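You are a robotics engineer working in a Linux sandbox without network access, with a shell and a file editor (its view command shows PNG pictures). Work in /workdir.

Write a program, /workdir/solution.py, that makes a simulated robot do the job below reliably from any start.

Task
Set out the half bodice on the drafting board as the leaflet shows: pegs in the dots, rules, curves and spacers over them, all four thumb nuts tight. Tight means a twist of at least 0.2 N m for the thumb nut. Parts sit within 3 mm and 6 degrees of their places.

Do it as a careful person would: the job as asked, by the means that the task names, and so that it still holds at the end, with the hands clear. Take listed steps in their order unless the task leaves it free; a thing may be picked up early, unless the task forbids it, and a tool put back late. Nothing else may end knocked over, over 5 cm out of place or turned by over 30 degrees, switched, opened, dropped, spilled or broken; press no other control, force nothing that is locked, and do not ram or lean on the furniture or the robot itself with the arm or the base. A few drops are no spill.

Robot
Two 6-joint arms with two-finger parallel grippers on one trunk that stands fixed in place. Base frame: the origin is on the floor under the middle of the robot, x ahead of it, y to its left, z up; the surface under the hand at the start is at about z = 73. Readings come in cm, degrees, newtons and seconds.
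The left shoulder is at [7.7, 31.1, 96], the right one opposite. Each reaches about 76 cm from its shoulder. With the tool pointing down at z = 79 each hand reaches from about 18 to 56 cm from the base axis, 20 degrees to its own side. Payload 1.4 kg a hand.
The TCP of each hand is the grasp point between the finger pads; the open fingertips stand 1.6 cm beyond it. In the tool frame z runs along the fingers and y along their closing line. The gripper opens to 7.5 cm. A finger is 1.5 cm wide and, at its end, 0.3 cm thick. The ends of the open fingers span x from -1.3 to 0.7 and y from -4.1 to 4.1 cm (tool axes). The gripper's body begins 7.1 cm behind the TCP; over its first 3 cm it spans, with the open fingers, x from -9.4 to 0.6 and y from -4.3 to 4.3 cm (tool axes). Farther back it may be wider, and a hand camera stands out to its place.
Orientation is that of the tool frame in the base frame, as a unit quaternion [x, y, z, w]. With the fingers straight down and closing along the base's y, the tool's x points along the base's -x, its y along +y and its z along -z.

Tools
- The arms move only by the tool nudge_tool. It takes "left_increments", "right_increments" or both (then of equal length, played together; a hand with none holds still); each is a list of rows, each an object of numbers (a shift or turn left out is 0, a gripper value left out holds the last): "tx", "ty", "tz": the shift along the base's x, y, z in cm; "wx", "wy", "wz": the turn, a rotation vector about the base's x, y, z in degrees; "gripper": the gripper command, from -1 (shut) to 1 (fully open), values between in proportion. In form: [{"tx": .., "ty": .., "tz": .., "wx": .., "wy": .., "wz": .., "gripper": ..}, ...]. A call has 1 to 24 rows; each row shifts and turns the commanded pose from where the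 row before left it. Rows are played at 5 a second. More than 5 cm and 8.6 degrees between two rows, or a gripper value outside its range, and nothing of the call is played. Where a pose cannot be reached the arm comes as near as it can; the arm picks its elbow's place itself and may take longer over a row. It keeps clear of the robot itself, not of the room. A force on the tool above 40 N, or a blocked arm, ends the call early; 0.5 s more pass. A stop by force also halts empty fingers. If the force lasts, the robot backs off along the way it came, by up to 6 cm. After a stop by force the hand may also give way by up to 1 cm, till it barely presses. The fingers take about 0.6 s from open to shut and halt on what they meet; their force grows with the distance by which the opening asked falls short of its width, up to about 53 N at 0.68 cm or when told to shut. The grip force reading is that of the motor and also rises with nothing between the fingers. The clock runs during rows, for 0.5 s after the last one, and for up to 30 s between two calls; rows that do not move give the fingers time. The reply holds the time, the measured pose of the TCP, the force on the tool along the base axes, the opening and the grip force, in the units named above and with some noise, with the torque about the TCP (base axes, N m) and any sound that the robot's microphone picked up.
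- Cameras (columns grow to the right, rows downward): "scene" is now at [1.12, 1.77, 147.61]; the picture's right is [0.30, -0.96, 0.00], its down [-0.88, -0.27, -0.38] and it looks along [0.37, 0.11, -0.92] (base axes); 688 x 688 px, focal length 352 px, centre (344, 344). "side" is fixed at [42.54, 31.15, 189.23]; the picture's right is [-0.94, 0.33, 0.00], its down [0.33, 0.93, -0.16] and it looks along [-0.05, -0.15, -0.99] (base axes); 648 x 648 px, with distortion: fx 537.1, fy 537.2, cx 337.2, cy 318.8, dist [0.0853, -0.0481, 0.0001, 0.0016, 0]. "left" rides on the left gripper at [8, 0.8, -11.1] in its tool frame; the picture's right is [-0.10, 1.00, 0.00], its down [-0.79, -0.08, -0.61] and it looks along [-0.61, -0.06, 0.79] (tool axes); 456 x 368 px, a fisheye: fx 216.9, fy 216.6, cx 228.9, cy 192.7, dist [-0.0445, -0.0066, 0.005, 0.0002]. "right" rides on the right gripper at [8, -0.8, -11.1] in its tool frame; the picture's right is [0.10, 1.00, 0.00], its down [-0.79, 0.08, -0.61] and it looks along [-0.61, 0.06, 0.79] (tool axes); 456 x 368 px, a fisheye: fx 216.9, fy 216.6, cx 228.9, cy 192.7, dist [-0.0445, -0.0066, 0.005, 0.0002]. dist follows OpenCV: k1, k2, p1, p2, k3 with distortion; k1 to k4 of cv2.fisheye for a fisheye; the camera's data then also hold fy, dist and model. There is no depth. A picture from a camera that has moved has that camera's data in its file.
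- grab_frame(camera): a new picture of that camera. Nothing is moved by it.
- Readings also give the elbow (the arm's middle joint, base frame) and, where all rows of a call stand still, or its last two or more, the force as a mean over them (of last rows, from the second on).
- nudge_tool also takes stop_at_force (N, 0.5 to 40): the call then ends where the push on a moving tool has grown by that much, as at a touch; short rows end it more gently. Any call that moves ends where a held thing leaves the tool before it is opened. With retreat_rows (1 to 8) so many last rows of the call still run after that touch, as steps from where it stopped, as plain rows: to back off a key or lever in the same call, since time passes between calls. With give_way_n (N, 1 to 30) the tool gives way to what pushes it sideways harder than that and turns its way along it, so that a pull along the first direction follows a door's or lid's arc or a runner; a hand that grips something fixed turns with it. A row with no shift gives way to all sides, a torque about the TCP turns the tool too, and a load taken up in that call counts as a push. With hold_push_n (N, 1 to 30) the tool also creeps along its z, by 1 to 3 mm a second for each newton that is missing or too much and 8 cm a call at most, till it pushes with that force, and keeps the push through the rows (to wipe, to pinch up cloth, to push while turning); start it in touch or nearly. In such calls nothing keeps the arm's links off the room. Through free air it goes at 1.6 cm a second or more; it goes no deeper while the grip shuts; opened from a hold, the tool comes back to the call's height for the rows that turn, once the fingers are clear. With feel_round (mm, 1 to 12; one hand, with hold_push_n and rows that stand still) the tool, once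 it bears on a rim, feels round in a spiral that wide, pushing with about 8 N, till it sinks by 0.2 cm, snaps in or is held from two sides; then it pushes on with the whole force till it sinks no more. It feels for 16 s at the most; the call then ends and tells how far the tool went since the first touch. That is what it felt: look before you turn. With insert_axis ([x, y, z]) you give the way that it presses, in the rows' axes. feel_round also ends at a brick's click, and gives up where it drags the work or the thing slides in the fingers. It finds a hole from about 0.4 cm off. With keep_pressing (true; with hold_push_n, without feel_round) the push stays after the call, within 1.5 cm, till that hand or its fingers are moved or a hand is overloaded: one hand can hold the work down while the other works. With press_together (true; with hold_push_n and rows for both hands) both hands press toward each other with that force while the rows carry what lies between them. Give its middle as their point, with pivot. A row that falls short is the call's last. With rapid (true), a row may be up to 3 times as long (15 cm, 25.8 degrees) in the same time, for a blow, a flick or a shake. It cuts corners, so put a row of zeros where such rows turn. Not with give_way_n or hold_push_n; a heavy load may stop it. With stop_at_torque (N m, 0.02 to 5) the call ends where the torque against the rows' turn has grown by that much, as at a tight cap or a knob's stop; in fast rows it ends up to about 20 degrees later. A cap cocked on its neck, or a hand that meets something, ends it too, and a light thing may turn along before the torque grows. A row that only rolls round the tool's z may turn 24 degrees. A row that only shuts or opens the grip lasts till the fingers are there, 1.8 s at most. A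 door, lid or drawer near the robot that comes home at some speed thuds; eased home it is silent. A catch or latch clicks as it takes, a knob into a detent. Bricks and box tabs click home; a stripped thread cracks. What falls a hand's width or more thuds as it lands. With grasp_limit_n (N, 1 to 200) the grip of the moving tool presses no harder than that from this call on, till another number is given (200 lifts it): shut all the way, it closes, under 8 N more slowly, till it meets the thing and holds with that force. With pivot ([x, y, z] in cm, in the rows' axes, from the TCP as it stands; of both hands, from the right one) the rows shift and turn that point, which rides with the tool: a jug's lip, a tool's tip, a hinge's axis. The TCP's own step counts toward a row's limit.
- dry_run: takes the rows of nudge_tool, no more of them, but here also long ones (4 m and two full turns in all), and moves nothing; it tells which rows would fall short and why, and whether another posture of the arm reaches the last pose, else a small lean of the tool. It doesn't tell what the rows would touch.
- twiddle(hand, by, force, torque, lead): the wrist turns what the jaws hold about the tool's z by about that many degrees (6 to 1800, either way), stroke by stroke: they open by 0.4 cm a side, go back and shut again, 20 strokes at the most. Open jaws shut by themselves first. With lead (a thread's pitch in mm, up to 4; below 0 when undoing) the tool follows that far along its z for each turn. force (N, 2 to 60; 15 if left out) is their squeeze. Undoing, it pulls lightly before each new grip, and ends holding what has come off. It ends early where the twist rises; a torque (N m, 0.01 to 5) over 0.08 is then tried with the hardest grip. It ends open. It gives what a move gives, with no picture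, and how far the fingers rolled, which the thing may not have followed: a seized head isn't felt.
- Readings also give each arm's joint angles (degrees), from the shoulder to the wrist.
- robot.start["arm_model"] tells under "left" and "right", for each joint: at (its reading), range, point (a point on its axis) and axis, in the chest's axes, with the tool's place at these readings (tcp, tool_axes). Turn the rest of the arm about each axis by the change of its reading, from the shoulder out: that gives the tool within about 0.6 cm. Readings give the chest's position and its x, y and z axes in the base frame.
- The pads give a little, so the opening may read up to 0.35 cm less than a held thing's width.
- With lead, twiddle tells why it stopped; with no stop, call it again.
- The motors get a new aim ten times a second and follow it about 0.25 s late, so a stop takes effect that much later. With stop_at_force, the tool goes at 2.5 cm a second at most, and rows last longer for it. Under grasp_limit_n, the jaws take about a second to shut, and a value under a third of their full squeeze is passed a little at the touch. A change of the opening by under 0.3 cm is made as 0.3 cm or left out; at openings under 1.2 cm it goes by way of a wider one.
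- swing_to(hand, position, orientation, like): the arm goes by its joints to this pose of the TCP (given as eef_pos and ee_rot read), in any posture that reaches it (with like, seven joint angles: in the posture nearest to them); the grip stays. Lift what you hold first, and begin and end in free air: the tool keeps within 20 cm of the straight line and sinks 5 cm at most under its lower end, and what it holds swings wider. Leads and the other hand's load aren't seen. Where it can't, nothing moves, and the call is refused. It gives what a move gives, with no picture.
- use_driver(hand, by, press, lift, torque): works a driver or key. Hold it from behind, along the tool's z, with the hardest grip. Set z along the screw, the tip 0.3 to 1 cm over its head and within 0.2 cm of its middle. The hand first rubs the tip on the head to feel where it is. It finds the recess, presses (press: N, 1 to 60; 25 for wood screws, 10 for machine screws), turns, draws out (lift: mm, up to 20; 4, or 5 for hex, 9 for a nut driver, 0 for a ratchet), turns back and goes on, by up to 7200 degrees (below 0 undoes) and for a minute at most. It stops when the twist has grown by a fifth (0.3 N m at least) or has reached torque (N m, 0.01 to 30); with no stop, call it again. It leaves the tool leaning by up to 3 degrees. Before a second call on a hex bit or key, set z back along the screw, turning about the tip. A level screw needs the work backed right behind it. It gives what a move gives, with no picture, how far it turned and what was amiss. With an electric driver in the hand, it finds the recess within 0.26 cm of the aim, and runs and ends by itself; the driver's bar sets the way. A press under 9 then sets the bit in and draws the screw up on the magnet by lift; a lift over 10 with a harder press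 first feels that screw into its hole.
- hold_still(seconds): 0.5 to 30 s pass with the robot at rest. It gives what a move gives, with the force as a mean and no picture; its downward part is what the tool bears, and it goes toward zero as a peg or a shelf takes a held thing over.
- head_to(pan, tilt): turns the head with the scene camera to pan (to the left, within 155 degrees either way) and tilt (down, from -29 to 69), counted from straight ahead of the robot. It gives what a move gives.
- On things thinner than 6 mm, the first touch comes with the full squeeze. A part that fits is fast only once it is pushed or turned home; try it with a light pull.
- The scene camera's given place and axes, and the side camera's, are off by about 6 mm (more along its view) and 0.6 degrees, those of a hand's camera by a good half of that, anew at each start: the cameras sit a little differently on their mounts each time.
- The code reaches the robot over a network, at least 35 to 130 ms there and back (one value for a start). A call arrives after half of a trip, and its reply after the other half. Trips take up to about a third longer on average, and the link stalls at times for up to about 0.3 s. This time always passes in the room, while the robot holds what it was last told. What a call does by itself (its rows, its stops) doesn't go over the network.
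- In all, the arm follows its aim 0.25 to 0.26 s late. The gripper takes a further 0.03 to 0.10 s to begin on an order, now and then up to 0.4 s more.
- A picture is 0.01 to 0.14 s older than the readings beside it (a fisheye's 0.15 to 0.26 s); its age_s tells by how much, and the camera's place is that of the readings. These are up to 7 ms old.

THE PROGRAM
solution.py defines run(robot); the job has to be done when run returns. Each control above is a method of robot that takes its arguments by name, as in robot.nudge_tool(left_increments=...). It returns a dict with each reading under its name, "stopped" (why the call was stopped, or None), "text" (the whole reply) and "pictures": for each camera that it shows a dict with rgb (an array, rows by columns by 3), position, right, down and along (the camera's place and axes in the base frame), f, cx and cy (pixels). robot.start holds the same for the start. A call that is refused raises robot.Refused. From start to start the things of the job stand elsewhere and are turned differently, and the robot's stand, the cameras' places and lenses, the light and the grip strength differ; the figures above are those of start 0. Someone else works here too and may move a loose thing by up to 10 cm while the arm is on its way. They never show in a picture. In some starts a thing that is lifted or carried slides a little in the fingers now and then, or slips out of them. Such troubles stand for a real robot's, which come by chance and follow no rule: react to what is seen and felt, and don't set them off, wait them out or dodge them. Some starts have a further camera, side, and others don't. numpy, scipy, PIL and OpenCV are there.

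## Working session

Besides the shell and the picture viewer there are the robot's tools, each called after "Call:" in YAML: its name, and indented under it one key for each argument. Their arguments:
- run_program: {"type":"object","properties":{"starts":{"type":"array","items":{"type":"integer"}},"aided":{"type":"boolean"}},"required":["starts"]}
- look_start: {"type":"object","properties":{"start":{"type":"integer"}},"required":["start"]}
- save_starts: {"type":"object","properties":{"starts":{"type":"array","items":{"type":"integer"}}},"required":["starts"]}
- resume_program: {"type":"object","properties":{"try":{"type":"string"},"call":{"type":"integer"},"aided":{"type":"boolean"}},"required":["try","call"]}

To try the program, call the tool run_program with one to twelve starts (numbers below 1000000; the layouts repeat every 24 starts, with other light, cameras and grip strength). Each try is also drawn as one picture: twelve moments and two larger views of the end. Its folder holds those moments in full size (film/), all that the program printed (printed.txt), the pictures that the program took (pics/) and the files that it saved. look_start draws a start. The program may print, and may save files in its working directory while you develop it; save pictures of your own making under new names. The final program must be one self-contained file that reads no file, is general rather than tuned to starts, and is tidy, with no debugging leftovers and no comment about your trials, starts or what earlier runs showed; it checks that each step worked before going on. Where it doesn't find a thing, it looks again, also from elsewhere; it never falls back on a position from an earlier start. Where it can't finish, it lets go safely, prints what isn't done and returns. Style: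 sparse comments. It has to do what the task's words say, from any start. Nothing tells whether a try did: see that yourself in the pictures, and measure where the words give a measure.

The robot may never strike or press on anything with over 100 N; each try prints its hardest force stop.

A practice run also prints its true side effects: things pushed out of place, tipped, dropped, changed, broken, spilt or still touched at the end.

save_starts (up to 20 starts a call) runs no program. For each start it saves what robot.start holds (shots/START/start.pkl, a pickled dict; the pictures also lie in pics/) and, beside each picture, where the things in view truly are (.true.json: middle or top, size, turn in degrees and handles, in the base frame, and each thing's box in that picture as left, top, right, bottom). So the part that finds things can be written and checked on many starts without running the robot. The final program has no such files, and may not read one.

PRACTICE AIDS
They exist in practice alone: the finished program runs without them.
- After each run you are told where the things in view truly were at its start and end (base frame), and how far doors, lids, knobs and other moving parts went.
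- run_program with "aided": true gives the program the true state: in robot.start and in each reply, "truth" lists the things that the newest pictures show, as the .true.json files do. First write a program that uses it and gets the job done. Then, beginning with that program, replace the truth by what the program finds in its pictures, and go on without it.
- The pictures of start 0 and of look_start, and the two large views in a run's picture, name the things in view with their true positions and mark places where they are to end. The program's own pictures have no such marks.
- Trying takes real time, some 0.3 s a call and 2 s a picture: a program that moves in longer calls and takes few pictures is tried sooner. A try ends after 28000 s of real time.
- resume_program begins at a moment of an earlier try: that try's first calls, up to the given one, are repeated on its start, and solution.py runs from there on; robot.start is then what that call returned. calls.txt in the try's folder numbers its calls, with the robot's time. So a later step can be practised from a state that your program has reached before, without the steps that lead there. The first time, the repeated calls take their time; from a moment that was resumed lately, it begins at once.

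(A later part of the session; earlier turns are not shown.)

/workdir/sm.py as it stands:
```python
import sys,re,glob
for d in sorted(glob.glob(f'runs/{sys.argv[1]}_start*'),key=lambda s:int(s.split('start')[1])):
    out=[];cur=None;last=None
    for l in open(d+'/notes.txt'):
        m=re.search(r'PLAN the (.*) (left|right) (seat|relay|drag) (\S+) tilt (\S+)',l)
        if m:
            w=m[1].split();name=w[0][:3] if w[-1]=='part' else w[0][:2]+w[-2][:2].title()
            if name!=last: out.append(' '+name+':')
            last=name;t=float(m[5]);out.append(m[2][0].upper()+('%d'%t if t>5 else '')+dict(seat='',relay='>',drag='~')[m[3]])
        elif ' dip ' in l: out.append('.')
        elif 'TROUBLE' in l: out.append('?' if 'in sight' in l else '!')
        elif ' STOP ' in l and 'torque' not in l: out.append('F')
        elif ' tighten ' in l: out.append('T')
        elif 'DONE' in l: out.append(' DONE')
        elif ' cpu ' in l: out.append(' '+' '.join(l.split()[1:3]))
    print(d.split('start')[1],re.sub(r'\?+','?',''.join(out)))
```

Call:
run_program:
  starts: [72,74,75,78,85,86,87,88,92,93,94,95]
  aided: true

```text
start 72: the program ran to its end; ended at 2664 s after 1291 calls; force stops 0; side effects: none; picture: runs/037_start72/film.png
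truly, at the start (base frame, cm): drafting board middle [31.7, 17.3, 75.9], turned -93.0 degrees; brass peg middle [52.7, 38.1, 75.8], turned 99.0 degrees; brass peg middle [53.3, 34.2, 75.8], turned 99.0 degrees; brass peg middle [53.9, 30.2, 75.8], turned 99.0 degrees; brass peg middle [54.5, 26.3, 75.8], turned 99.0 degrees; brass peg middle [55.1, 22.3, 75.8], turned 99.0 degrees; blue centre line rule middle [34.4, 45.2, 73.4], turned -3.0 degrees; red armhole line rule middle [27.7, 58.7, 73.4], turned -7.0 degrees; green side seam rule middle [27.6, -11.7, 73.4], turned -6.0 degrees; yellow chest line rule middle [29.1, 51.3, 73.4], turned 178.0 degrees; orange waist line rule middle [42.0, 66.0, 73.4], turned 8.0 degrees; purple neckline curve middle [21.8, -23.1, 73.4], turned -95.0 degrees; teal shoulder rule middle [45.5, -26.1, 73.4], turned -92.0 degrees; pink armhole curve middle [34.3, -23.7, 73.4], turned -97.0 degrees; black spacer middle [56.1, 1.0, 73.4], turned 150.0 degrees; black spacer middle [58.7, -17.0, 73.4], turned 103.0 degrees
truly, at the end (base frame, cm): drafting board middle [31.8, 17.2, 75.9], turned -92.0 degrees; brass peg middle [44.4, 29.4, 76.0], turned 12.0 degrees; brass peg middle [43.7, 14.2, 76.0], turned -11.0 degrees; brass peg middle [25.5, 35.3, 76.0], turned -136.0 degrees; brass peg middle [25.2, 25.2, 76.0], turned -48.0 degrees; brass peg middle [24.7, 15.0, 76.0], turned -48.0 degrees; blue centre line rule middle [43.7, 13.0, 75.6], turned -93.0 degrees; red armhole line rule middle [25.1, 25.1, 75.6], turned -93.0 degrees; green side seam rule middle [20.4, 6.3, 75.6], turned -84.0 degrees; yellow chest line rule middle [31.7, 14.8, 76.4], turned 178.0 degrees; orange waist line rule middle [32.1, -3.1, 76.4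], turned -3.0 degrees; purple neckline curve middle [40.1, 33.4, 76.4], turned -93.0 degrees; teal shoulder rule middle [30.6, 36.4, 77.2], turned -168.0 degrees; pink armhole curve middle [22.3, 20.3, 77.2], turned -93.0 degrees; black spacer middle [35.9, 37.4, 75.6], turned -172.0 degrees; black spacer middle [25.1, 25.2, 76.4], turned 171.0 degrees
Trying again for the thumb nut at the under point: the nut does not get tight.

start 74: the program ran to its end; ended at 2969 s after 1597 calls; force stops 0; side effects: none; picture: runs/037_start74/film.png
truly, at the start (base frame, cm): drafting board middle [36.7, 18.2, 75.9], turned -93.0 degrees; brass peg middle [58.0, 40.3, 75.8], turned 95.0 degrees; brass peg middle [58.3, 36.3, 75.8], turned 95.0 degrees; brass peg middle [58.6, 32.3, 75.8], turned 95.0 degrees; brass peg middle [59.0, 28.3, 75.8], turned 95.0 degrees; brass peg middle [59.3, 24.3, 75.8], turned 95.0 degrees; blue centre line rule middle [41.5, 45.5, 73.4], turned 0.0 degrees; red armhole line rule middle [33.8, 60.6, 73.4], turned -8.0 degrees; green side seam rule middle [33.5, -10.5, 73.4], turned 7.0 degrees; yellow chest line rule middle [33.9, 50.3, 73.4], turned -180.0 degrees; orange waist line rule middle [39.2, 67.2, 73.4], turned 176.0 degrees; purple neckline curve middle [29.9, -25.5, 73.4], turned -101.0 degrees; teal shoulder rule middle [55.9, -21.9, 73.4], turned 44.0 degrees; pink armhole curve middle [43.4, -22.1, 73.4], turned -94.0 degrees; black spacer middle [58.6, 17.0, 73.4], turned 78.0 degrees; black spacer middle [56.0, 10.4, 73.4], turned 124.0 degrees
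truly, at the end (base frame, cm): drafting board middle [36.6, 18.1, 75.9], turned -93.0 degrees; brass peg middle [29.6, 16.0, 76.0], turned -48.0 degrees; brass peg middle [48.5, 15.0, 76.0], turned 169.0 degrees; brass peg middle [49.4, 30.2, 76.0], turned -9.0 degrees; brass peg middle [30.6, 36.3, 76.0], turned 12.0 degrees; brass peg middle [30.1, 26.1, 76.0], turned -18.0 degrees; blue centre line rule middle [48.5, 13.7, 75.6], turned -93.0 degrees; red armhole line rule middle [30.1, 26.1, 75.6], turned -93.0 degrees; green side seam rule middle [25.3, 7.3, 75.6], turned 95.0 degrees; yellow chest line rule middle [36.6, 15.5, 76.4], turned 177.0 degrees; orange waist line rule middle [36.9, -2.2, 76.4], turned 177.0 degrees; purple neckline curve middle [45.1, 34.3, 76.4], turned -93.0 degrees; teal shoulder rule middle [35.7, 37.2, 77.2], turned 11.0 degrees; pink armhole curve middle [27.3, 21.2, 77.2], turned -93.0 degrees; black spacer middle [30.6, 36.2, 76.4], turned -6.0 degrees; black spacer middle [40.9, 38.3, 75.6], turned 159.0 degrees
Trying again for the peg at the mid point: the peg is not where it was.
Trying again for the red part: the red does not lie in its place.
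Trying again for the pink part: the pink does not lie in its place.
Trying again for the thumb nut at the under point: the fingers did not close on the nut.
Trying again for the thumb nut at the under point: the nut is not where it was.
Trying again for the thumb nut at the under point: the nut is not where it was.
Trying again for the thumb nut at the under point: the nut is not where it was.
Trying again for the thumb nut at the under point: the nut is not where it was.
Trying again for the thumb nut at the under point: nothing for the thumb nut at the under point is in sight and in reach.
Trying again for the thumb nut at the under point: the nut is not where it was.
Trying again for the thumb nut at the under point: the nut is not where it was.
Trying again for the thumb nut at the under point: the nut is not where it was.

start 75: the program ran to its end; ended at 3591 s after 2082 calls; force stops 0; side effects: none; picture: runs/037_start75/film.png
truly, at the start (base frame, cm): drafting board middle [32.6, 13.0, 75.9], turned -91.0 degrees; brass peg middle [54.7, 31.9, 75.8], turned 84.0 degrees; brass peg middle [54.3, 27.9, 75.8], turned 84.0 degrees; brass peg middle [53.9, 23.9, 75.8], turned 84.0 degrees; brass peg middle [53.5, 19.9, 75.8], turned 84.0 degrees; brass peg middle [53.1, 16.0, 75.8], turned 84.0 degrees; blue centre line rule middle [39.0, 41.9, 73.4], turned 0.0 degrees; red armhole line rule middle [31.5, 50.9, 73.4], turned 1.0 degrees; green side seam rule middle [38.7, -13.9, 73.4], turned -1.0 degrees; yellow chest line rule middle [35.0, 46.1, 73.4], turned 180.0 degrees; orange waist line rule middle [41.2, 59.6, 73.4], turned -178.0 degrees; purple neckline curve middle [22.1, -26.0, 73.4], turned -90.0 degrees; teal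 shoulder rule middle [38.1, -24.3, 73.4], turned 24.0 degrees; pink armhole curve middle [42.3, -40.2, 73.4], turned 169.0 degrees; black spacer middle [52.9, 47.1, 73.4], turned 124.0 degrees; black spacer middle [51.9, -4.9, 73.4], turned 53.0 degrees
truly, at the end (base frame, cm): drafting board middle [32.3, 13.2, 75.9], turned -92.0 degrees; brass peg middle [25.6, 21.1, 76.0], turned -74.0 degrees; brass peg middle [25.9, 31.2, 76.0], turned -46.0 degrees; brass peg middle [44.3, 10.3, 76.0], turned 134.0 degrees; brass peg middle [44.8, 25.5, 76.0], turned 73.0 degrees; brass peg middle [25.2, 10.9, 76.0], turned 162.0 degrees; blue centre line rule middle [44.2, 9.1, 75.6], turned -92.0 degrees; red armhole line rule middle [25.6, 21.1, 75.6], turned -92.0 degrees; green side seam rule middle [21.2, 2.1, 75.6], turned 96.0 degrees; yellow chest line rule middle [32.3, 10.7, 76.4], turned 178.0 degrees; orange waist line rule middle [32.9, -7.1, 76.4], turned 178.0 degrees; purple neckline curve middle [40.4, 29.5, 76.4], turned -92.0 degrees; teal shoulder rule middle [30.9, 32.3, 77.2], turned 12.0 degrees; pink armhole curve middle [22.9, 16.1, 77.2], turned -92.0 degrees; black spacer middle [36.1, 33.5, 75.6], turned 3.0 degrees; black spacer middle [25.6, 21.1, 76.4], turned 93.0 degrees
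Trying again for the orange part: the orange does not lie in its place.
Trying again for the orange part: the orange does not go on.
Trying again for the orange part: the left arm was stopped on its way: stopped in row 7 (left hand): the held thing left the tool; the commanded pose is now the measured one.
Trying again for the purple part: the purple is not where it was.
Trying again for the purple part: the purple is not where it was.
Trying again for the purple part: the purple is not where it was.
Trying again for the purple part: the purple is not where it was.
Trying again for the thumb nut at the under point: the fingers missed the nut.

start 78: the program ran to its end; ended at 2217 s after 1177 calls; force stops 0; side effects: none; picture: runs/037_start78/film.png
truly, at the start (base frame, cm): drafting board middle [37.7, 13.1, 75.9], turned -90.0 degrees; brass peg middle [58.2, 33.6, 75.8], turned 85.0 degrees; brass peg middle [57.9, 29.6, 75.8], turned 85.0 degrees; brass peg middle [57.6, 25.6, 75.8], turned 85.0 degrees; brass peg middle [57.3, 21.6, 75.8], turned 85.0 degrees; brass peg middle [57.0, 17.6, 75.8], turned 85.0 degrees; blue centre line rule middle [46.0, 40.5, 73.4], turned 1.0 degrees; red armhole line rule middle [45.8, 51.3, 73.4], turned -4.0 degrees; green side seam rule middle [33.9, -17.4, 73.4], turned 6.0 degrees; yellow chest line rule middle [34.7, 46.1, 73.4], turned -179.0 degrees; orange waist line rule middle [39.1, 59.4, 73.4], turned -15.0 degrees; purple neckline curve middle [29.3, -31.0, 73.4], turned -165.0 degrees; teal shoulder rule middle [53.9, -19.9, 73.4], turned -110.0 degrees; pink armhole curve middle [43.4, -38.2, 73.4], turned 113.0 degrees; black spacer middle [63.1, 8.4, 73.4], turned -83.0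 degrees; black spacer middle [55.8, 12.3, 73.4], turned -14.0 degrees
truly, at the end (base frame, cm): drafting board middle [37.7, 13.1, 75.9], turned -90.0 degrees; brass peg middle [30.8, 20.8, 76.0], turned 45.0 degrees; brass peg middle [49.8, 25.7, 76.0], turned 78.0 degrees; brass peg middle [49.7, 10.5, 76.0], turned 77.0 degrees; brass peg middle [30.8, 30.9, 76.0], turned 135.0 degrees; brass peg middle [30.7, 10.6, 76.0], turned 56.0 degrees; blue centre line rule middle [49.7, 9.2, 75.6], turned -90.0 degrees; red armhole line rule middle [30.7, 20.7, 75.6], turned -90.0 degrees; green side seam rule middle [26.8, 1.7, 75.6], turned 98.0 degrees; yellow chest line rule middle [37.7, 10.5, 76.4], turned 179.0 degrees; orange waist line rule middle [38.7, -7.1, 76.4], turned 0.0 degrees; purple neckline curve middle [45.4, 29.5, 76.4], turned -91.0 degrees; teal shoulder rule middle [35.9, 32.2, 77.2], turned -166.0 degrees; pink armhole curve middle [28.2, 15.8, 77.2], turned -91.0 degrees; black spacer middle [30.8, 20.8, 76.4], turned -143.0 degrees; black spacer middle [41.1, 33.4, 75.6], turned 13.0 degrees

start 85: the program ran to its end; ended at 2357 s after 1263 calls; force stops 0; side effects: none; picture: runs/037_start85/film.png
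truly, at the start (base frame, cm): drafting board middle [35.8, 24.0, 75.9], turned -89.0 degrees; brass peg middle [57.6, 37.8, 75.8], turned 91.0 degrees; brass peg middle [57.7, 33.8, 75.8], turned 91.0 degrees; brass peg middle [57.7, 29.8, 75.8], turned 91.0 degrees; brass peg middle [57.8, 25.8, 75.8], turned 91.0 degrees; brass peg middle [57.9, 21.8, 75.8], turned 91.0 degrees; blue centre line rule middle [42.4, 50.8, 73.4], turned 0.0 degrees; red armhole line rule middle [39.9, 61.6, 73.4], turned 0.0 degrees; green side seam rule middle [32.7, -4.9, 73.4], turned -1.0 degrees; yellow chest line rule middle [38.3, 56.7, 73.4], turned 180.0 degrees; orange waist line rule middle [36.2, 67.2, 73.4], turned 179.0 degrees; purple neckline curve middle [31.0, -18.5, 73.4], turned 8.0 degrees; teal shoulder rule middle [57.9, -28.2, 73.4], turned 139.0 degrees; pink armhole curve middle [44.6, -16.4, 73.4], turned -88.0 degrees; black spacer middle [55.6, 12.6, 73.4], turned 85.0 degrees; black spacer middle [62.8, 27.3, 73.4], turned 20.0 degrees
truly, at the end (base frame, cm): drafting board middle [35.7, 24.0, 75.9], turned -89.0 degrees; brass peg middle [28.7, 31.5, 76.0], turned 136.0 degrees; brass peg middle [28.6, 41.7, 76.0], turned 135.0 degrees; brass peg middle [47.7, 36.8, 76.0], turned 106.0 degrees; brass peg middle [47.8, 21.6, 76.0], turned 80.0 degrees; brass peg middle [28.7, 21.3, 76.0], turned 45.0 degrees; blue centre line rule middle [47.8, 20.4, 75.6], turned -89.0 degrees; red armhole line rule middle [28.7, 31.4, 75.6], turned 90.0 degrees; green side seam rule middle [25.0, 12.4, 75.6], turned -81.0 degrees; yellow chest line rule middle [35.8, 21.5, 76.4], turned -179.0 degrees; orange waist line rule middle [37.2, 3.8, 76.4], turned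 -179.0 degrees; purple neckline curve middle [43.2, 40.6, 76.4], turned -90.0 degrees; teal shoulder rule middle [33.5, 43.0, 77.2], turned -165.0 degrees; pink armhole curve middle [26.2, 26.5, 77.2], turned -90.0 degrees; black spacer middle [38.7, 44.4, 75.6], turned 127.0 degrees; black spacer middle [28.8, 31.5, 76.4], turned 31.0 degrees
Trying again for the thumb nut at the nape point: the nut does not lie in its place.

start 86: the program ran to its end; ended at 2374 s after 1246 calls; force stops 1, the hardest at 40 N; side effects: none; picture: runs/037_start86/film.png
truly, at the start (base frame, cm): drafting board middle [34.5, 16.7, 75.9], turned -92.0 degrees; brass peg middle [53.5, 40.0, 75.8], turned 90.0 degrees; brass peg middle [53.5, 36.0, 75.8], turned 90.0 degrees; brass peg middle [53.5, 32.0, 75.8], turned 90.0 degrees; brass peg middle [53.5, 28.0, 75.8], turned 90.0 degrees; brass peg middle [53.5, 24.0, 75.8], turned 90.0 degrees; blue centre line rule middle [38.7, 46.4, 73.4], turned 0.0 degrees; red armhole line rule middle [30.7, 68.8, 73.4], turned 19.0 degrees; green side seam rule middle [31.2, -12.1, 73.4], turned -1.0 degrees; yellow chest line rule middle [35.0, 51.1, 73.4], turned 180.0 degrees; orange waist line rule middle [31.7, 58.9, 73.4], turned 3.0 degrees; purple neckline curve middle [22.5, -24.6, 73.4], turned -92.0 degrees; teal shoulder rule middle [45.8, -17.8, 73.4], turned -98.0 degrees; pink armhole curve middle [35.3, -26.3, 73.4], turned -81.0 degrees; black spacer middle [58.3, 36.2, 73.4], turned -85.0 degrees; black spacer middle [60.2, -11.8, 73.4], turned -26.0 degrees
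truly, at the end (base frame, cm): drafting board middle [34.5, 16.7, 75.9], turned -92.0 degrees; brass peg middle [46.9, 29.0, 76.0], turned 58.0 degrees; brass peg middle [46.4, 13.8, 76.0], turned 19.0 degrees; brass peg middle [28.0, 34.7, 76.0], turned 13.0 degrees; brass peg middle [27.7, 24.5, 76.0], turned 13.0 degrees; brass peg middle [27.4, 14.3, 76.0], turned -17.0 degrees; blue centre line rule middle [46.4, 12.6, 75.6], turned -92.0 degrees; red armhole line rule middle [27.7, 24.4, 75.6], turned -92.0 degrees; green side seam rule middle [23.4, 5.7, 75.6], turned 96.0 degrees; yellow chest line rule middle [34.5, 14.1, 76.4], turned 178.0 degrees; orange waist line rule middle [35.0, -3.6, 76.4], turned -2.0 degrees; purple neckline curve middle [42.6, 33.0, 76.4], turned -92.0 degrees; teal shoulder rule middle [33.1, 35.8, 77.2], turned -168.0 degrees; pink armhole curve middle [25.1, 19.6, 77.2], turned -92.0 degrees; black spacer middle [27.8, 24.6, 76.4], turned -71.0 degrees; black spacer middle [28.0, 34.6, 76.4], turned 32.0 degrees

start 87: the program ran to its end; ended at 2789 s after 1353 calls; force stops 0; side effects: none; picture: runs/037_start87/film.png
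truly, at the start (base frame, cm): drafting board middle [31.3, 12.5, 75.9], turned -90.0 degrees; brass peg middle [56.9, 34.8, 75.8], turned 85.0 degrees; brass peg middle [56.5, 30.9, 75.8], turned 85.0 degrees; brass peg middle [56.2, 26.9, 75.8], turned 85.0 degrees; brass peg middle [55.8, 22.9, 75.8], turned 85.0 degrees; brass peg middle [55.4, 18.9, 75.8], turned 85.0 degrees; blue centre line rule middle [36.5, 40.5, 73.4], turned 0.0 degrees; red armhole line rule middle [38.6, 50.8, 73.4], turned -3.0 degrees; green side seam rule middle [28.2, -17.4, 73.4], turned 8.0 degrees; yellow chest line rule middle [33.2, 45.4, 73.4], turned -179.0 degrees; orange waist line rule middle [35.9, 59.2, 73.4], turned -13.0 degrees; purple neckline curve middle [24.7, -31.6, 73.4], turned -103.0 degrees; teal shoulder rule middle [45.2, -25.2, 73.4], turned -73.0 degrees; pink armhole curve middle [45.8, -37.8, 73.4], turned 3.0 degrees; black spacer middle [56.9, 9.4, 73.4], turned -74.0 degrees; black spacer middle [53.6, 13.5, 73.4], turned 8.0 degrees
truly, at the end (base frame, cm): drafting board middle [31.3, 12.5, 75.9], turned -90.0 degrees; brass peg middle [24.4, 10.1, 76.0], turned -75.0 degrees; brass peg middle [24.4, 20.2, 76.0], turned 165.0 degrees; brass peg middle [24.4, 30.4, 76.0], turned -165.0 degrees; brass peg middle [43.4, 9.9, 76.0], turned -40.0 degrees; brass peg middle [43.5, 25.2, 76.0], turned -16.0 degrees; blue centre line rule middle [43.4, 8.7, 75.6], turned -90.0 degrees; red armhole line rule middle [24.5, 20.3, 75.6], turned -90.0 degrees; green side seam rule middle [20.4, 1.2, 75.6], turned 98.0 degrees; yellow chest line rule middle [31.4, 9.9, 76.4], turned 180.0 degrees; orange waist line rule middle [32.5, -7.7, 76.4], turned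 0.0 degrees; purple neckline curve middle [39.0, 29.0, 76.4], turned -91.0 degrees; teal shoulder rule middle [29.5, 31.7, 77.2], turned 13.0 degrees; pink armhole curve middle [21.8, 15.2, 77.2], turned -90.0 degrees; black spacer middle [24.4, 20.3, 76.4], turned -124.0 degrees; black spacer middle [34.6, 32.8, 75.6], turned -79.0 degrees
Trying again for the thumb nut at the under point: the nut does not get tight.

start 88: the program ran to its end; ended at 2562 s after 1256 calls; force stops 0; side effects: none; picture: runs/037_start88/film.png
truly, at the start (base frame, cm): drafting board middle [31.7, 7.4, 75.9], turned -90.0 degrees; brass peg middle [51.6, 30.4, 75.8], turned 88.0 degrees; brass peg middle [51.5, 26.4, 75.8], turned 88.0 degrees; brass peg middle [51.4, 22.4, 75.8], turned 88.0 degrees; brass peg middle [51.3, 18.4, 75.8], turned 88.0 degrees; brass peg middle [51.2, 14.4, 75.8], turned 88.0 degrees; blue centre line rule middle [36.3, 36.8, 73.4], turned 1.0 degrees; red armhole line rule middle [30.4, 49.7, 73.4], turned 2.0 degrees; green side seam rule middle [31.8, -19.8, 73.4], turned 1.0 degrees; yellow chest line rule middle [35.6, 41.8, 73.4], turned 178.0 degrees; orange waist line rule middle [36.5, 57.3, 73.4], turned 14.0 degrees; purple neckline curve middle [25.4, -34.9, 73.4], turned -105.0 degrees; teal shoulder rule middle [54.9, -41.0, 73.4], turned -8.0 degrees; pink armhole curve middle [37.4, -32.4, 73.4], turned -90.0 degrees; black spacer middle [56.3, -1.7, 73.4], turned -174.0 degrees; black spacer middle [56.2, 3.0, 73.4], turned -1.0 degrees
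truly, at the end (base frame, cm): drafting board middle [31.7, 7.4, 75.9], turned -90.0 degrees; brass peg middle [43.7, 20.2, 76.0], turned 63.0 degrees; brass peg middle [43.7, 4.9, 76.0], turned 21.0 degrees; brass peg middle [24.7, 25.2, 76.0], turned -45.0 degrees; brass peg middle [24.7, 4.9, 76.0], turned 75.0 degrees; brass peg middle [24.7, 15.1, 76.0], turned 133.0 degrees; blue centre line rule middle [43.8, 3.7, 75.6], turned -90.0 degrees; red armhole line rule middle [24.8, 15.0, 75.6], turned -90.0 degrees; green side seam rule middle [20.8, -4.0, 75.6], turned 98.0 degrees; yellow chest line rule middle [31.7, 4.9, 76.4], turned 180.0 degrees; orange waist line rule middle [32.9, -12.9, 76.4], turned 0.0 degrees; purple neckline curve middle [39.3, 23.9, 76.4], turned -90.0 degrees; teal shoulder rule middle [29.7, 26.5, 77.2], turned 14.0 degrees; pink armhole curve middle [22.1, 10.0, 77.2], turned -90.0 degrees; black spacer middle [24.7, 15.0, 76.4], turned -132.0 degrees; black spacer middle [24.8, 25.1, 76.4], turned -90.0 degrees
Trying again for the spacer at the shoulder point: the spacer is not where it was.
Trying again for the spacer at the shoulder point: the spacer is not where it was.
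Trying again for the thumb nut at the under point: the nut does not get tight.

start 92: the program ran to its end; ended at 604 s after 355 calls; force stops 0; side effects: none; picture: runs/037_start92/film.png
truly, at the start (base frame, cm): drafting board middle [32.4, 21.8, 75.9], turned -91.0 degrees; brass peg middle [52.4, 43.5, 75.8], turned 91.0 degrees; brass peg middle [52.4, 39.5, 75.8], turned 91.0 degrees; brass peg middle [52.5, 35.5, 75.8], turned 91.0 degrees; brass peg middle [52.6, 31.5, 75.8], turned 91.0 degrees; brass peg middle [52.7, 27.5, 75.8], turned 91.0 degrees; blue centre line rule middle [39.1, 51.1, 73.4], turned 3.0 degrees; red armhole line rule middle [35.4, 61.1, 73.4], turned 1.0 degrees; green side seam rule middle [27.6, -5.5, 73.4], turned 1.0 degrees; yellow chest line rule middle [31.4, 56.5, 73.4], turned -179.0 degrees; orange waist line rule middle [40.1, 71.6, 73.4], turned -27.0 degrees; purple neckline curve middle [23.2, -18.0, 73.4], turned -90.0 degrees; teal shoulder rule middle [55.6, -24.6, 73.4], turned -63.0 degrees; pink armhole curve middle [35.9, -23.5, 73.4], turned -86.0 degrees; black spacer middle [59.0, 30.8, 73.4], turned -133.0 degrees; black spacer middle [57.5, 36.7, 73.4], turned -12.0 degrees
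truly, at the end (base frame, cm): drafting board middle [32.4, 21.8, 75.9], turned -91.0 degrees; brass peg middle [25.3, 19.5, 76.0], turned -2.0 degrees; brass peg middle [25.6, 29.6, 76.0], turned 46.0 degrees; brass peg middle [25.8, 39.8, 76.0], turned -151.0 degrees; brass peg middle [44.8, 34.2, 76.0], turned 101.0 degrees; brass peg middle [44.4, 19.0, 76.0], turned 79.0 degrees; blue centre line rule middle [39.1, 51.1, 73.4], turned 3.0 degrees; red armhole line rule middle [35.4, 61.1, 73.4], turned 1.0 degrees; green side seam rule middle [27.6, -5.5, 73.4], turned 1.0 degrees; yellow chest line rule middle [31.4, 56.5, 73.4], turned -179.0 degrees; orange waist line rule middle [40.1, 71.6, 73.4], turned -27.0 degrees; purple neckline curve middle [23.2, -18.0, 73.4], turned -90.0 degrees; teal shoulder rule middle [55.6, -24.6, 73.4], turned -63.0 degrees; pink armhole curve middle [35.9, -23.5, 73.4], turned -86.0 degrees; black spacer middle [59.0, 30.8, 73.4], turned -133.0 degrees; black spacer middle [57.5, 36.7, 73.4], turned -12.0 degrees

start 93: the program ran to its end; ended at 2665 s after 1432 calls; force stops 0; side effects: none; picture: runs/037_start93/film.png
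truly, at the start (base frame, cm): drafting board middle [33.7, 28.3, 75.9], turned -87.0 degrees; brass peg middle [53.5, 50.0, 75.8], turned 90.0 degrees; brass peg middle [53.5, 46.0, 75.8], turned 90.0 degrees; brass peg middle [53.5, 42.0, 75.8], turned 90.0 degrees; brass peg middle [53.5, 38.0, 75.8], turned 90.0 degrees; brass peg middle [53.5, 34.0, 75.8], turned 90.0 degrees; blue centre line rule middle [39.2, 55.7, 73.4], turned 0.0 degrees; red armhole line rule middle [29.1, 68.9, 73.4], turned -5.0 degrees; green side seam rule middle [31.9, -1.0, 73.4], turned -3.0 degrees; yellow chest line rule middle [37.0, 62.7, 73.4], turned -178.0 degrees; orange waist line rule middle [29.7, 80.2, 73.4], turned -162.0 degrees; purple neckline curve middle [26.2, -10.0, 73.4], turned -91.0 degrees; teal shoulder rule middle [47.3, -17.2, 73.4], turned 110.0 degrees; pink armhole curve middle [38.1, -13.7, 73.4], turned -90.0 degrees; black spacer middle [52.9, 28.6, 73.4], turned 84.0 degrees; black spacer middle [57.3, 27.1, 73.4], turned 166.0 degrees
truly, at the end (base frame, cm): drafting board middle [33.6, 28.3, 75.9], turned -87.0 degrees; brass peg middle [26.7, 25.4, 76.0], turned 138.0 degrees; brass peg middle [26.2, 35.5, 76.0], turned -162.0 degrees; brass peg middle [25.7, 45.7, 76.0], turned -132.0 degrees; brass peg middle [45.0, 41.5, 76.0], turned 18.0 degrees; brass peg middle [45.8, 26.3, 76.0], turned 2.0 degrees; blue centre line rule middle [45.8, 25.1, 75.6], turned -87.0 degrees; red armhole line rule middle [26.2, 35.5, 75.6], turned 93.0 degrees; green side seam rule middle [23.4, 16.3, 75.6], turned -79.0 degrees; yellow chest line rule middle [33.8, 25.7, 76.4], turned -177.0 degrees; orange waist line rule middle [35.9, 8.0, 76.4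], turned -177.0 degrees; purple neckline curve middle [40.4, 45.1, 76.4], turned -88.0 degrees; teal shoulder rule middle [30.7, 47.3, 77.2], turned -163.0 degrees; pink armhole curve middle [24.0, 30.3, 77.2], turned -87.0 degrees; black spacer middle [35.7, 48.7, 75.6], turned -174.0 degrees; black spacer middle [25.7, 45.7, 76.4], turned -42.0 degrees
Trying again for the yellow part: the yellow does not lie in its place.
Trying again for the thumb nut at the nape point: the nut is not where it was.
Trying again for the thumb nut at the under point: the nut is not where it was.
Trying again for the thumb nut at the under point: the nut is not where it was.
Trying again for the thumb nut at the under point: the nut is not where it was.
Trying again for the thumb nut at the under point: the nut is not where it was.
Trying again for the thumb nut at the under point: the nut is not where it was.
Trying again for the thumb nut at the under point: the nut is not where it was.
Trying again for the thumb nut at the under point: the nut is not where it was.
Trying again for the thumb nut at the under point: nothing for the thumb nut at the under point is in sight and in reach.
Trying again for the thumb nut at the under point: the nut is not where it was.
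Trying again for the thumb nut at the under point: the nut is not where it was.

start 94: the program ran to its end; ended at 2397 s after 1232 calls; force stops 0; side effects: none; picture: runs/037_start94/film.png
truly, at the start (base frame, cm): drafting board middle [38.0, 13.1, 75.9], turned -94.0 degrees; brass peg middle [59.0, 32.6, 75.8], turned 90.0 degrees; brass peg middle [59.0, 28.6, 75.8], turned 90.0 degrees; brass peg middle [59.0, 24.6, 75.8], turned 90.0 degrees; brass peg middle [59.0, 20.6, 75.8], turned 90.0 degrees; brass peg middle [59.0, 16.6, 75.8], turned 90.0 degrees; blue centre line rule middle [41.1, 41.3, 73.4], turned 0.0 degrees; red armhole line rule middle [37.8, 52.4, 73.4], turned 0.0 degrees; green side seam rule middle [36.1, -14.8, 73.4], turned -1.0 degrees; yellow chest line rule middle [40.0, 46.1, 73.4], turned -180.0 degrees; orange waist line rule middle [45.4, 59.5, 73.4], turned -5.0 degrees; purple neckline curve middle [33.6, -25.1, 73.4], turned -25.0 degrees; teal shoulder rule middle [45.4, -25.0, 73.4], turned -91.0 degrees; pink armhole curve middle [71.8, -30.1, 73.4], turned 80.0 degrees; black spacer middle [61.3, 45.6, 73.4], turned 91.0 degrees; black spacer middle [58.8, 10.2, 73.4], turned 176.0 degrees
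truly, at the end (base frame, cm): drafting board middle [38.0, 13.1, 75.9], turned -94.0 degrees; brass peg middle [32.1, 31.3, 76.0], turned -169.0 degrees; brass peg middle [49.9, 9.8, 76.0], turned 69.0 degrees; brass peg middle [50.9, 25.0, 76.0], turned 99.0 degrees; brass peg middle [31.5, 21.2, 76.0], turned 42.0 degrees; brass peg middle [30.8, 11.1, 76.0], turned -71.0 degrees; blue centre line rule middle [49.8, 8.6, 75.6], turned -94.0 degrees; red armhole line rule middle [31.5, 21.2, 75.6], turned -94.0 degrees; green side seam rule middle [26.4, 2.4, 75.6], turned 94.0 degrees; yellow chest line rule middle [37.9, 10.6, 76.4], turned 176.0 degrees; orange waist line rule middle [37.8, -7.2, 76.4], turned -4.0 degrees; purple neckline curve middle [46.6, 29.1, 76.4], turned -94.0 degrees; teal shoulder rule middle [37.3, 32.3, 77.2], turned -170.0 degrees; pink armhole curve middle [28.6, 16.4, 77.2], turned -94.0 degrees; black spacer middle [42.5, 33.3, 75.6], turned 90.0 degrees; black spacer middle [32.1, 31.4, 76.4], turned 133.0 degrees
Trying again for the spacer at the nape point: the fingers did not close on the spacer.

start 95: the program ran to its end; ended at 2677 s after 1439 calls; force stops 0; side effects: none; picture: runs/037_start95/film.png
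truly, at the start (base frame, cm): drafting board middle [31.9, 12.0, 75.9], turned -90.0 degrees; brass peg middle [57.4, 28.1, 75.8], turned 84.0 degrees; brass peg middle [57.0, 24.1, 75.8], turned 84.0 degrees; brass peg middle [56.6, 20.1, 75.8], turned 84.0 degrees; brass peg middle [56.1, 16.2, 75.8], turned 84.0 degrees; brass peg middle [55.7, 12.2, 75.8], turned 84.0 degrees; blue centre line rule middle [35.0, 38.8, 73.4], turned 0.0 degrees; red armhole line rule middle [40.7, 66.5, 73.4], turned 173.0 degrees; green side seam rule middle [29.9, -17.5, 73.4], turned -6.0 degrees; yellow chest line rule middle [43.0, 44.1, 73.4], turned 178.0 degrees; orange waist line rule middle [37.4, 54.7, 73.4], turned 8.0 degrees; purple neckline curve middle [29.6, -29.4, 73.4], turned -88.0 degrees; teal shoulder rule middle [32.5, -41.2, 73.4], turned -30.0 degrees; pink armhole curve middle [46.9, -27.0, 73.4], turned -162.0 degrees; black spacer middle [53.4, -2.2, 73.4], turned 60.0 degrees; black spacer middle [51.5, 6.7, 73.4], turned 122.0 degrees
truly, at the end (base frame, cm): drafting board middle [31.8, 12.0, 75.9], turned -90.0 degrees; brass peg middle [24.8, 19.7, 76.0], turned -16.0 degrees; brass peg middle [24.8, 9.5, 76.0], turned 10.0 degrees; brass peg middle [24.9, 29.8, 76.0], turned -165.0 degrees; brass peg middle [43.8, 9.4, 76.0], turned 65.0 degrees; brass peg middle [43.9, 24.7, 76.0], turned 75.0 degrees; blue centre line rule middle [43.8, 8.2, 75.6], turned -90.0 degrees; red armhole line rule middle [24.9, 19.7, 75.6], turned 90.0 degrees; green side seam rule middle [21.0, 0.7, 75.6], turned 98.0 degrees; yellow chest line rule middle [31.8, 9.5, 76.4], turned 180.0 degrees; orange waist line rule middle [32.9, -8.3, 76.4], turned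 0.0 degrees; purple neckline curve middle [39.5, 28.6, 76.4], turned -90.0 degrees; teal shoulder rule middle [29.9, 31.1, 77.2], turned 14.0 degrees; pink armhole curve middle [22.3, 14.7, 77.2], turned -91.0 degrees; black spacer middle [24.9, 29.8, 76.4], turned 168.0 degrees; black spacer middle [35.1, 32.3, 75.6], turned 155.0 degrees
Trying again for the thumb nut at the under point: the nut does not go on.
```

```bash
cd /workdir && python3 sm.py 037; grep -A25 EXC runs/037_start92/notes.txt | cut -c1-200; grep -l EXC runs/037_*/notes.txt
```

```text
72  peNe:L. peCh:L. peSh:L. peMi:L. peAr:L. gre:L10. red:L. blu:LL. spNa:L35. spSh:R10>L. spMi:R28. ora:L10. yel:L. pur:R20>L. pin:R20. tea:R>L. thWa:R..T thSi:L.T thNa:R28>L.T thUn:R54>L10.!T DONE t2663 w5958
74  peNe:L. peCh:L. peSh:L. peMi:L!L. peAr:L. gre:R. red:LF!L. blu:L. spNa:L20. spSh:L10. spMi:L28. ora:L10.... yel:L. pur:L28. pin:R20F!R20. tea:R20>L. thWa:R35>R10..TTT thSi:R42>L...T thNa:R42>L...T thUn:R54>!R56~!R56~!R56~!R56~!?R56~!R56~!R56~!! t2969 w4988
75  peNe:L10. peCh:L10. peSh:L. peMi:L. peAr:L. gre:R10. red:L. blu:L. spNa:L. spSh:L20. spMi:R28. ora:L10F!L20........!F!L.. yel:L.... pur:R>!R>!R>!R>!R20>L. pin:R10..... tea:R>L. thWa:R.T thSi:L..T thNa:R20>L.T thUn:R48>L...FFFFFFFFFFF.F!T DONE t3591 w6955
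78  peNe:L20. peCh:L20. peSh:L20. peMi:L20. peAr:L20. gre:R. red:L10. blu:L10. spNa:L20. spSh:L28. spMi:L42. ora:L10. yel:L. pur:R>L. pin:R10. tea:R10>L. thWa:R28>R10..T thSi:R42>R.T thNa:R42>L.T thUn:R54>L.T DONE t2216 w3933
85  peNe:L20. peCh:L20. peSh:L20. peMi:L20. peAr:L20. gre:L. red:L. blu:L. spNa:L20. spSh:L28. spMi:L42>L. ora:L10. yel:L. pur:R>L. pin:R28. tea:R10>L. thWa:R20.T thSi:R28>L.....T thNa:L28>LF!L.T thUn:R35>L.T DONE t2357 w4652
86  peNe:L10. peCh:L10. peSh:L. peMi:L. peAr:L. gre:R. red:L. blu:L. spNa:L35.F spSh:R35>L. spMi:L42>L. ora:L. yel:L. pur:R20>L. pin:R20R20. tea:R>L. thWa:R10.T thSi:R.T thNa:R20>L.T thUn:R42>L..T DONE t2373 w4409
87  peNe:L. peCh:L. peSh:L20. peMi:L10. peAr:L20. gre:L. red:L. blu:L. spNa:L. spSh:R20>L. spMi:L42>L. ora:L. yel:L. pur:R20>L. pin:R10>L. tea:R>L. thWa:R.T thSi:L..T thNa:R28>L.T thUn:R35>L10...!T DONE t2788 w6392
88  peNe:L. peCh:L. peSh:L. peMi:L. peAr:L. gre:R>L. red:L. blu:L. spNa:L28. spSh:R35!R28!L35. spMi:R10. ora:L10. yel:L. pur:R20>L. pin:R. tea:R20>L. thWa:R.T thSi:R..T thNa:R28>L.T thUn:R48>L10...!T DONE t2561 w5009
92  peNe:L10. peCh:L10. peSh:L. peMi:L. peAr:L10. gre:LL10LL20LL20LL20LL20LL20LL20LL20 t603 w635
93  peNe:L. peCh:L. peSh:L. peMi:L. peAr:L. gre:L. red:L. blu:L. spNa:L. spSh:L20. spMi:L20. ora:L28.. yel:LF!L. pur:L. pin:L20. tea:R10>L. thWa:L..T thSi:R.T thNa:R42>!L42>L.T thUn:R42>!R42>!R20>!R20>!R20>!R20>!R20>!?R42>!R42>!! t2664 w4334
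94  peNe:L35. peCh:L35... peSh:L20. peMi:L35. peAr:L20.. gre:R. red:L. blu:L10. spNa:L28!L10. spSh:L35. spMi:R35. ora:L10. yel:L. pur:R>L. pin:R43~R48>L. tea:R>L. thWa:R10.T thSi:R.T thNa:R20>L.T thUn:R48>L.T DONE t2397 w4611
95  peNe:L28. peCh:L35. peSh:L20.... peMi:L42. peAr:L42. gre:R>L. red:L10. blu:L. spNa:L20. spSh:L28.. spMi:R20. ora:L10. yel:L. pur:R>L. pin:R10. tea:R>L. thWa:R.T thSi:R.T thNa:R20>FL.T thUn:R48>L........!L...T DONE t2676 w5599
c355 t603 w635 EXC Traceback (most recent call last):
  File "solution.py", line 2016, in run
    for place in STEPS[sum(t.place is not None and (t.shape is not NUT or t.tight) for t in j.things):]: j.set_out(place)
                                                                                                         ~~~~~~~~~^^^^^^^
  File "solution.py", line 1925, in set_out
    raise Trouble(f"{place.name} could not be set")
<run_path>.Trouble: the green part could not be set

c355 t603 w635 cpu 17.18 MB 235.83
c355 t603 w635 CHECKPOINT
runs/037_start74/notes.txt
runs/037_start92/notes.txt
runs/037_start93/notes.txt
```

```bash
cd /workdir && grep -n "" runs/037_start92/notes.txt | sed -n '/PLAN the green/,$p' | head -40 | cut -c1-220; cat src/h_stock.py
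```

```text
109:c283 t511 w535 PLAN the green part left seat 3.16 tilt 0.00 [-51.  56.  77.  49.   1. -51.] [-56.  29. 122.  33.   5.  29.]
110:c286 t517 w540 sight #286 green 0.90 138 moved [ 0.76 -0.34] -0.34
111:c286 t517 w540 sight #286 green 0.90 138 moved [ 0.76 -0.35] -0.33
112:c288 t520 w543 sight #288 green 0.56 69 moved [-8.43 -0.08] 0.06
113:c288 t520 w543 sight #288 green 0.44 67 moved [13.69  0.3 ] 0.08
114:c288 t520 w543 sight #288 green 0.69 65 moved [-61.75  -0.9 ] 0.05
115:c288 t520 w543 sight #288 green 0.61 82 moved [-0.02  0.13] 0.07
116:c289 t522 w545 CHECKPOINT
117:c289 t522 w545 PLAN the green part left seat 6.03 tilt 10.00 [-53.  57.  77.  53.   9. -52.] [-59.  39. 107.  47.   1.  26.]
118:c292 t525 w548 sight #292 green 0.53 73 moved [-18.18   0.1 ] -0.15
119:c292 t525 w548 sight #292 green 0.89 137 moved [60.64  1.24] -0.02
120:c292 t525 w548 sight #292 green 0.51 79 moved [0.3  0.28] -0.09
121:c292 t525 w548 CHECKPOINT
122:c292 t525 w548 PLAN the green part left seat 3.16 tilt 0.00 [-51.  56.  77.  49.   1. -51.] [-56.  29. 122.  33.   5.  29.]
123:c295 t528 w551 sight #295 green 0.85 131 moved [ 0.94 -0.07] 0.13
124:c295 t528 w551 sight #295 green 0.83 128 moved [ 0.92 -0.06] 0.13
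125:c297 t530 w554 sight #297 green 0.50 62 moved [-10.    -0.23] -0.14
126:c297 t530 w554 sight #297 green 0.58 63 moved [-35.    -0.65] -0.17
127:c297 t530 w554 sight #297 green 0.71 60 moved [-78.61  -1.26] -0.07
128:c297 t530 w554 sight #297 green 0.59 82 moved [ 0.16 -0.11] -0.17
129:c298 t532 w555 CHECKPOINT
130:c298 t532 w555 PLAN the green part left seat 6.79 tilt 20.00 [-55.  58.  79.  56.  18. -52.] [-59.  43. 105.  54.  -3.  26.]
131:c301 t536 w559 sight #301 green 0.64 94 moved [51.42  0.58] 0.20
132:c301 t536 w559 sight #301 green 0.93 111 moved [77.95  1.09] 0.03
133:c301 t536 w559 sight #301 green 0.45 69 moved [ 0.62 -0.27] 0.07
134:c301 t536 w559 CHECKPOINT
135:c301 t536 w559 PLAN the green part left seat 3.16 tilt 0.00 [-51.  56.  77.  49.   1. -51.] [-56.  29. 122.  33.   5.  29.]
136:c304 t539 w563 sight #304 green 0.90 138 moved [ 0.8  -0.09] 0.07
137:c304 t539 w563 sight #304 green 0.88 136 moved [ 0.78 -0.09] 0.07
138:c306 t542 w565 sight #306 green 0.56 69 moved [-8.51  0.37] -0.22
139:c306 t542 w565 sight #306 green 0.66 71 moved [-36.55  -0.03] -0.23
140:c306 t542 w565 sight #306 green 0.77 67 moved [-73.91  -0.54] -0.23
141:c306 t542 w565 sight #306 green 0.62 85 moved [0.08 0.5 ] -0.25
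142:c307 t544 w567 CHECKPOINT
143:c307 t544 w567 PLAN the green part left seat 6.79 tilt 20.00 [-54.  59.  78.  57.  17. -52.] [-59.  43. 105.  54.  -3.  26.]
144:c310 t547 w571 sight #310 green 0.71 110 moved [48.21  0.36] 0.11
145:c310 t547 w571 sight #310 green 0.94 116 moved [72.33  0.77] 0.07
146:c310 t547 w571 sight #310 green 0.53 81 moved [-0.93 -0.41] 0.11
147:c310 t547 w571 CHECKPOINT
148:c310 t547 w571 PLAN the green part left seat 3.16 tilt 0.00 [-51.  56.  77.  49.   1. -51.] [-56.  29. 122.  33.   5.  29.]
# ---------------------------------------------------------------- finding the loose things

def find_pegs(picture, centre, radius):
    """Likely poses of upright pegs round centre, the best first."""
    side = unit(np.cross(UP, picture.place[:3, 3] - centre))
    shaft = np.outer(np.linspace(1.9, 4.3, 7), UP)
    ends = np.outer((0.2, 0.7, 5.0, 5.4), UP)
    X = np.vstack([shaft - 0.15 * side, shaft + 0.15 * side, shaft - 0.75 * side, shaft + 0.75 * side, ends])
    weights = np.r_[[1 / 14] * 14, [-1 / 18] * 18]
    steps = np.arange(-radius, radius, 0.15)
    places = centre + vec(steps[:, None], steps, 0)
    gold = np.minimum(picture.colour(GOLD, True) / 0.2, 1) * picture.open
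    score = (picture.sample(gold, picture.pixel(places[:, :, None] + X)) @ weights).astype(np.float32)
    score = cv2.GaussianBlur(score, (0, 0), 1)
    return [shift(places[p]) for p in summits(score, 17, 0.35)]


def right_way_round(picture, shape, T):
    """Turn a rule end for end if its middle hole shows at the other place."""
    if shape.lopsided:
        spots = apply(T, np.array([1, -1])[:, None, None] * (shape.holes[1] + ring(0, 0.2, 6)[0]) + UP * THICK)
        beside = spots + 0.8 * (T @ flat(0, 0, 0, shape.headings[0]))[:3, 1] * np.array([1, -1] * 3)[:, None]
        level = picture.sample(picture.grey, picture.pixel(spots)) / (picture.sample(picture.grey, picture.pixel(beside)) + 1)
        here, there = level.mean(1)
        if picture.shows(spots).all() and there < min(here - 0.1, 0.85):
            return T @ flat(0, 0, 0, np.pi)
    return T


def find_lying(picture, shape, area, z):
    return (find_discs if shape.round else find_slabs)(picture, shape, area, z)


def least_share(shape):
    """How much of a thing's outline has to be made out."""
    return 0.32 if shape in (PEG, SPACER) else 0.5


def apart(A, B):
    return norm(A[:2, 3] - B[:2, 3])


class Stock(Table):
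    def __init__(self, robot):
        super().__init__(robot)
        self.things = [Thing(name, shape) for name, (shape, _) in PARTS.items()]
        for name, shape, count in (("peg", PEG, 5), ("nut", NUT, 4), ("spacer", SPACER, 3)):
            self.things += [Thing(name, shape) for _ in range(count)]
        self.letdowns = []

    def loose(self, shape):
        return [thing for thing in self.things if thing.shape is shape and thing.place is None]

    def doubts(self, shape, T):
        """How often such a thing was looked for at T in vain."""
        return sum(sought is shape and apart(T, spot) < 1.5 for sought, spot in self.letdowns)

    def on_board(self, T):
        return (np.abs((inv(self.board) @ T)[:2, 3]) < BOARD[2, :2]).all()

    def spot_lying(self, picture, shape, area):
        """Poses of such things on the table or on the board, the likeliest first."""
        everything = picture.open.copy()
        hide_prism(picture, apply(self.board, BOARD), TOP - 0.5, TOP)
        found = find_lying(picture, shape, area, TABLE)
        picture.open = everything - picture.open
        found += [(score, T) for score, T in find_lying(picture, shape, area, TOP) if self.on_board(T)
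                  and norm(apply(self.board, list(PINS.values()))[:, :2] - T[:2, 3], axis=1).min() > 1.2]
        picture.open = everything
        found = [(score - 0.1 * self.doubts(shape, T), T) for score, T in found]
        return [T for score, T in sorted(found, key=lambda item: -item[0]) if score > (0.7 if shape is NUT else 0.45)]

    def locate(self, picture, things, area):
        shape = things[0].shape
        for thing, T in zip(things, self.spot_lying(picture, shape, area)):
            T = picture.fit_part(shape, T, T, (1e-4, 1e-4, 0.03, 0.3, 0.3, 1e-3), (2, 1.5))[0]
            thing.pose = right_way_round(picture, shape, T)
            hide_thing(picture, shape, T, -0.1)

    def take_stock(self):
        """Find all that is not yet in its place, with the head camera."""
        picture = self.scene()
        self.follow_board(picture)
        hide_prism(picture, apply(self.leaflet, LEAFLET), TABLE, LEAFLET_TOP)
        self.hide_known(picture, only_placed=True)
        for shape in [shape for shape, _ in PARTS.values()] + [PEG, NUT, SPACER]:
            if shape is PEG:
                self.spot_rack(picture)
            elif self.loose(shape):
                for thing in self.loose(shape):
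                    thing.pose = None
                self.locate(picture, self.loose(shape), WORK_AREA)
        note("stock", [(t.name, None if t.pose is None else t.pose[:3, 3]) for t in self.things if t.place is None])  #D

    def spot_rack(self, picture):
        rack = find_rack(picture)
        if rack is None:
            return
        if self.rack is not None and rack[:3, 0] @ self.rack[:3, 0] < 0:
            rack = rack @ flat(0, 0, 0, np.pi)
        for k, peg in enumerate(thing for thing in self.things if thing.shape is PEG):
            if not peg.lifted:
                peg.pose = shift(apply(rack, (4.0 * k - 8, 0, PEG_IN_RACK - TABLE)))
        self.rack = rack
        hide_prism(picture, apply(rack, RACK * (1, 0.8, 1)), TABLE + 1, RACK_TOP + (1.5 if self.loose(PEG) else 0))

    def nudge_rack(self, step, measured):
        self.rack = step @ self.rack
        for peg in self.loose(PEG):
            if peg is not measured and not peg.lifted:
                peg.pose = step @ peg.pose

    def hunt(self, shape):
        """Go over the table with the hand cameras for a thing that the head camera does not show."""
        lost = sorted(self.loose(shape), key=lambda thing: thing.pose is not None)[:1]
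        lost[0].pose = None
        for arm in self.arms:
            for heading, reach in grid((-35, -5, 25, 55), (30, 46)):
                T = from_polar(arm, (reach, arm.side * rad(heading), 91, 0, rad(5), 0))
                if T[1, 3] < WORK_AREA[1][0] or np.isinf(pose_costs(arm, self.relief(), T, 7.5)):
                    continue
                self.travel(arm, T, 7.5)
                arm.hold()
                picture = arm.look()
                hide_prism(picture, apply(self.leaflet, LEAFLET), TABLE, TABLE + 18)
                self.hide_known(picture)
                if shape is PEG:
                    self.spot_rack(picture)
                else:
                    self.locate(picture, lost, [(c - 16, c + 16) for c in T[:2, 3]])
                if lost[0].pose is not None:
                    return
        self.letdowns = []

    def sight(self, arm, thing, search):
        """Measure a loose thing with the hand camera. Someone may have moved it, a rule even along itself."""
        picture, shape, known = arm.look(), thing.shape, thing.pose
        self.hide_known(picture, only_placed=True)
        x, y, z = known[:3, 3]
        guesses = []
        if not shape.round:
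            yaws = yaw_of(known) + rad(np.arange(-30, 31, 3))
            guesses = [T for _, T in find_slabs(picture, shape, ((x - 11, x + 11), (y - 11, y + 11)), z, yaws)[:3]]
        elif search and shape is PEG:
            guesses = find_pegs(picture, known[:3, 3], 3)
        elif shape is SPACER:
            guesses = [T for _, T in match_rims(picture, shape, known, 3)[:3]]
        elif search:
            guesses = [T for _, T in find_discs(picture, shape, ((x - 4, x + 4), (y - 4, y + 4)), z)[:3]]
        others = [other.pose for other in self.loose(shape) if other.pose is not None]
        doubt = (rad(0.2), rad(0.2), 1e-4 if shape.round else 0.04, 0.4, 0.4, 0.03)
        floor, fits = z + (1.5 if shape is PEG else -0.1), []
        for guess in sorted(guesses, key=lambda T: apart(T, known))[:3] + [known]:
            if all(apart(guess, other) >= apart(guess, known) for other in others):
                T, share, count = picture.fit_part(shape, guess, guess @ lift(shape.height), doubt, (6, 4, 2.5, 1.5), floor)
                note("sight", picture, thing, T, share, count, "moved", (T[:2, 3] - known[:2, 3]) * 10, deg(wrap(yaw_of(T) - yaw_of(known))))  #D
                if share > least_share(shape) and count >= 7:
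                    fits.append((count * (2 - 1 / share) + 4 * (apart(T, known) < 0.7), T))
                    if shape.round:
                        break
        if not fits:
            self.letdowns.append((shape, known))
            raise Trouble(f"the {thing.name} is not where it was")
        thing.pose = right_way_round(picture, shape, levelled(max(fits, key=lambda fit: fit[0])[1], z))
        if shape is PEG and search and not thing.lifted:
            self.nudge_rack(shift((thing.pose - known)[:3, 3]), thing)
```

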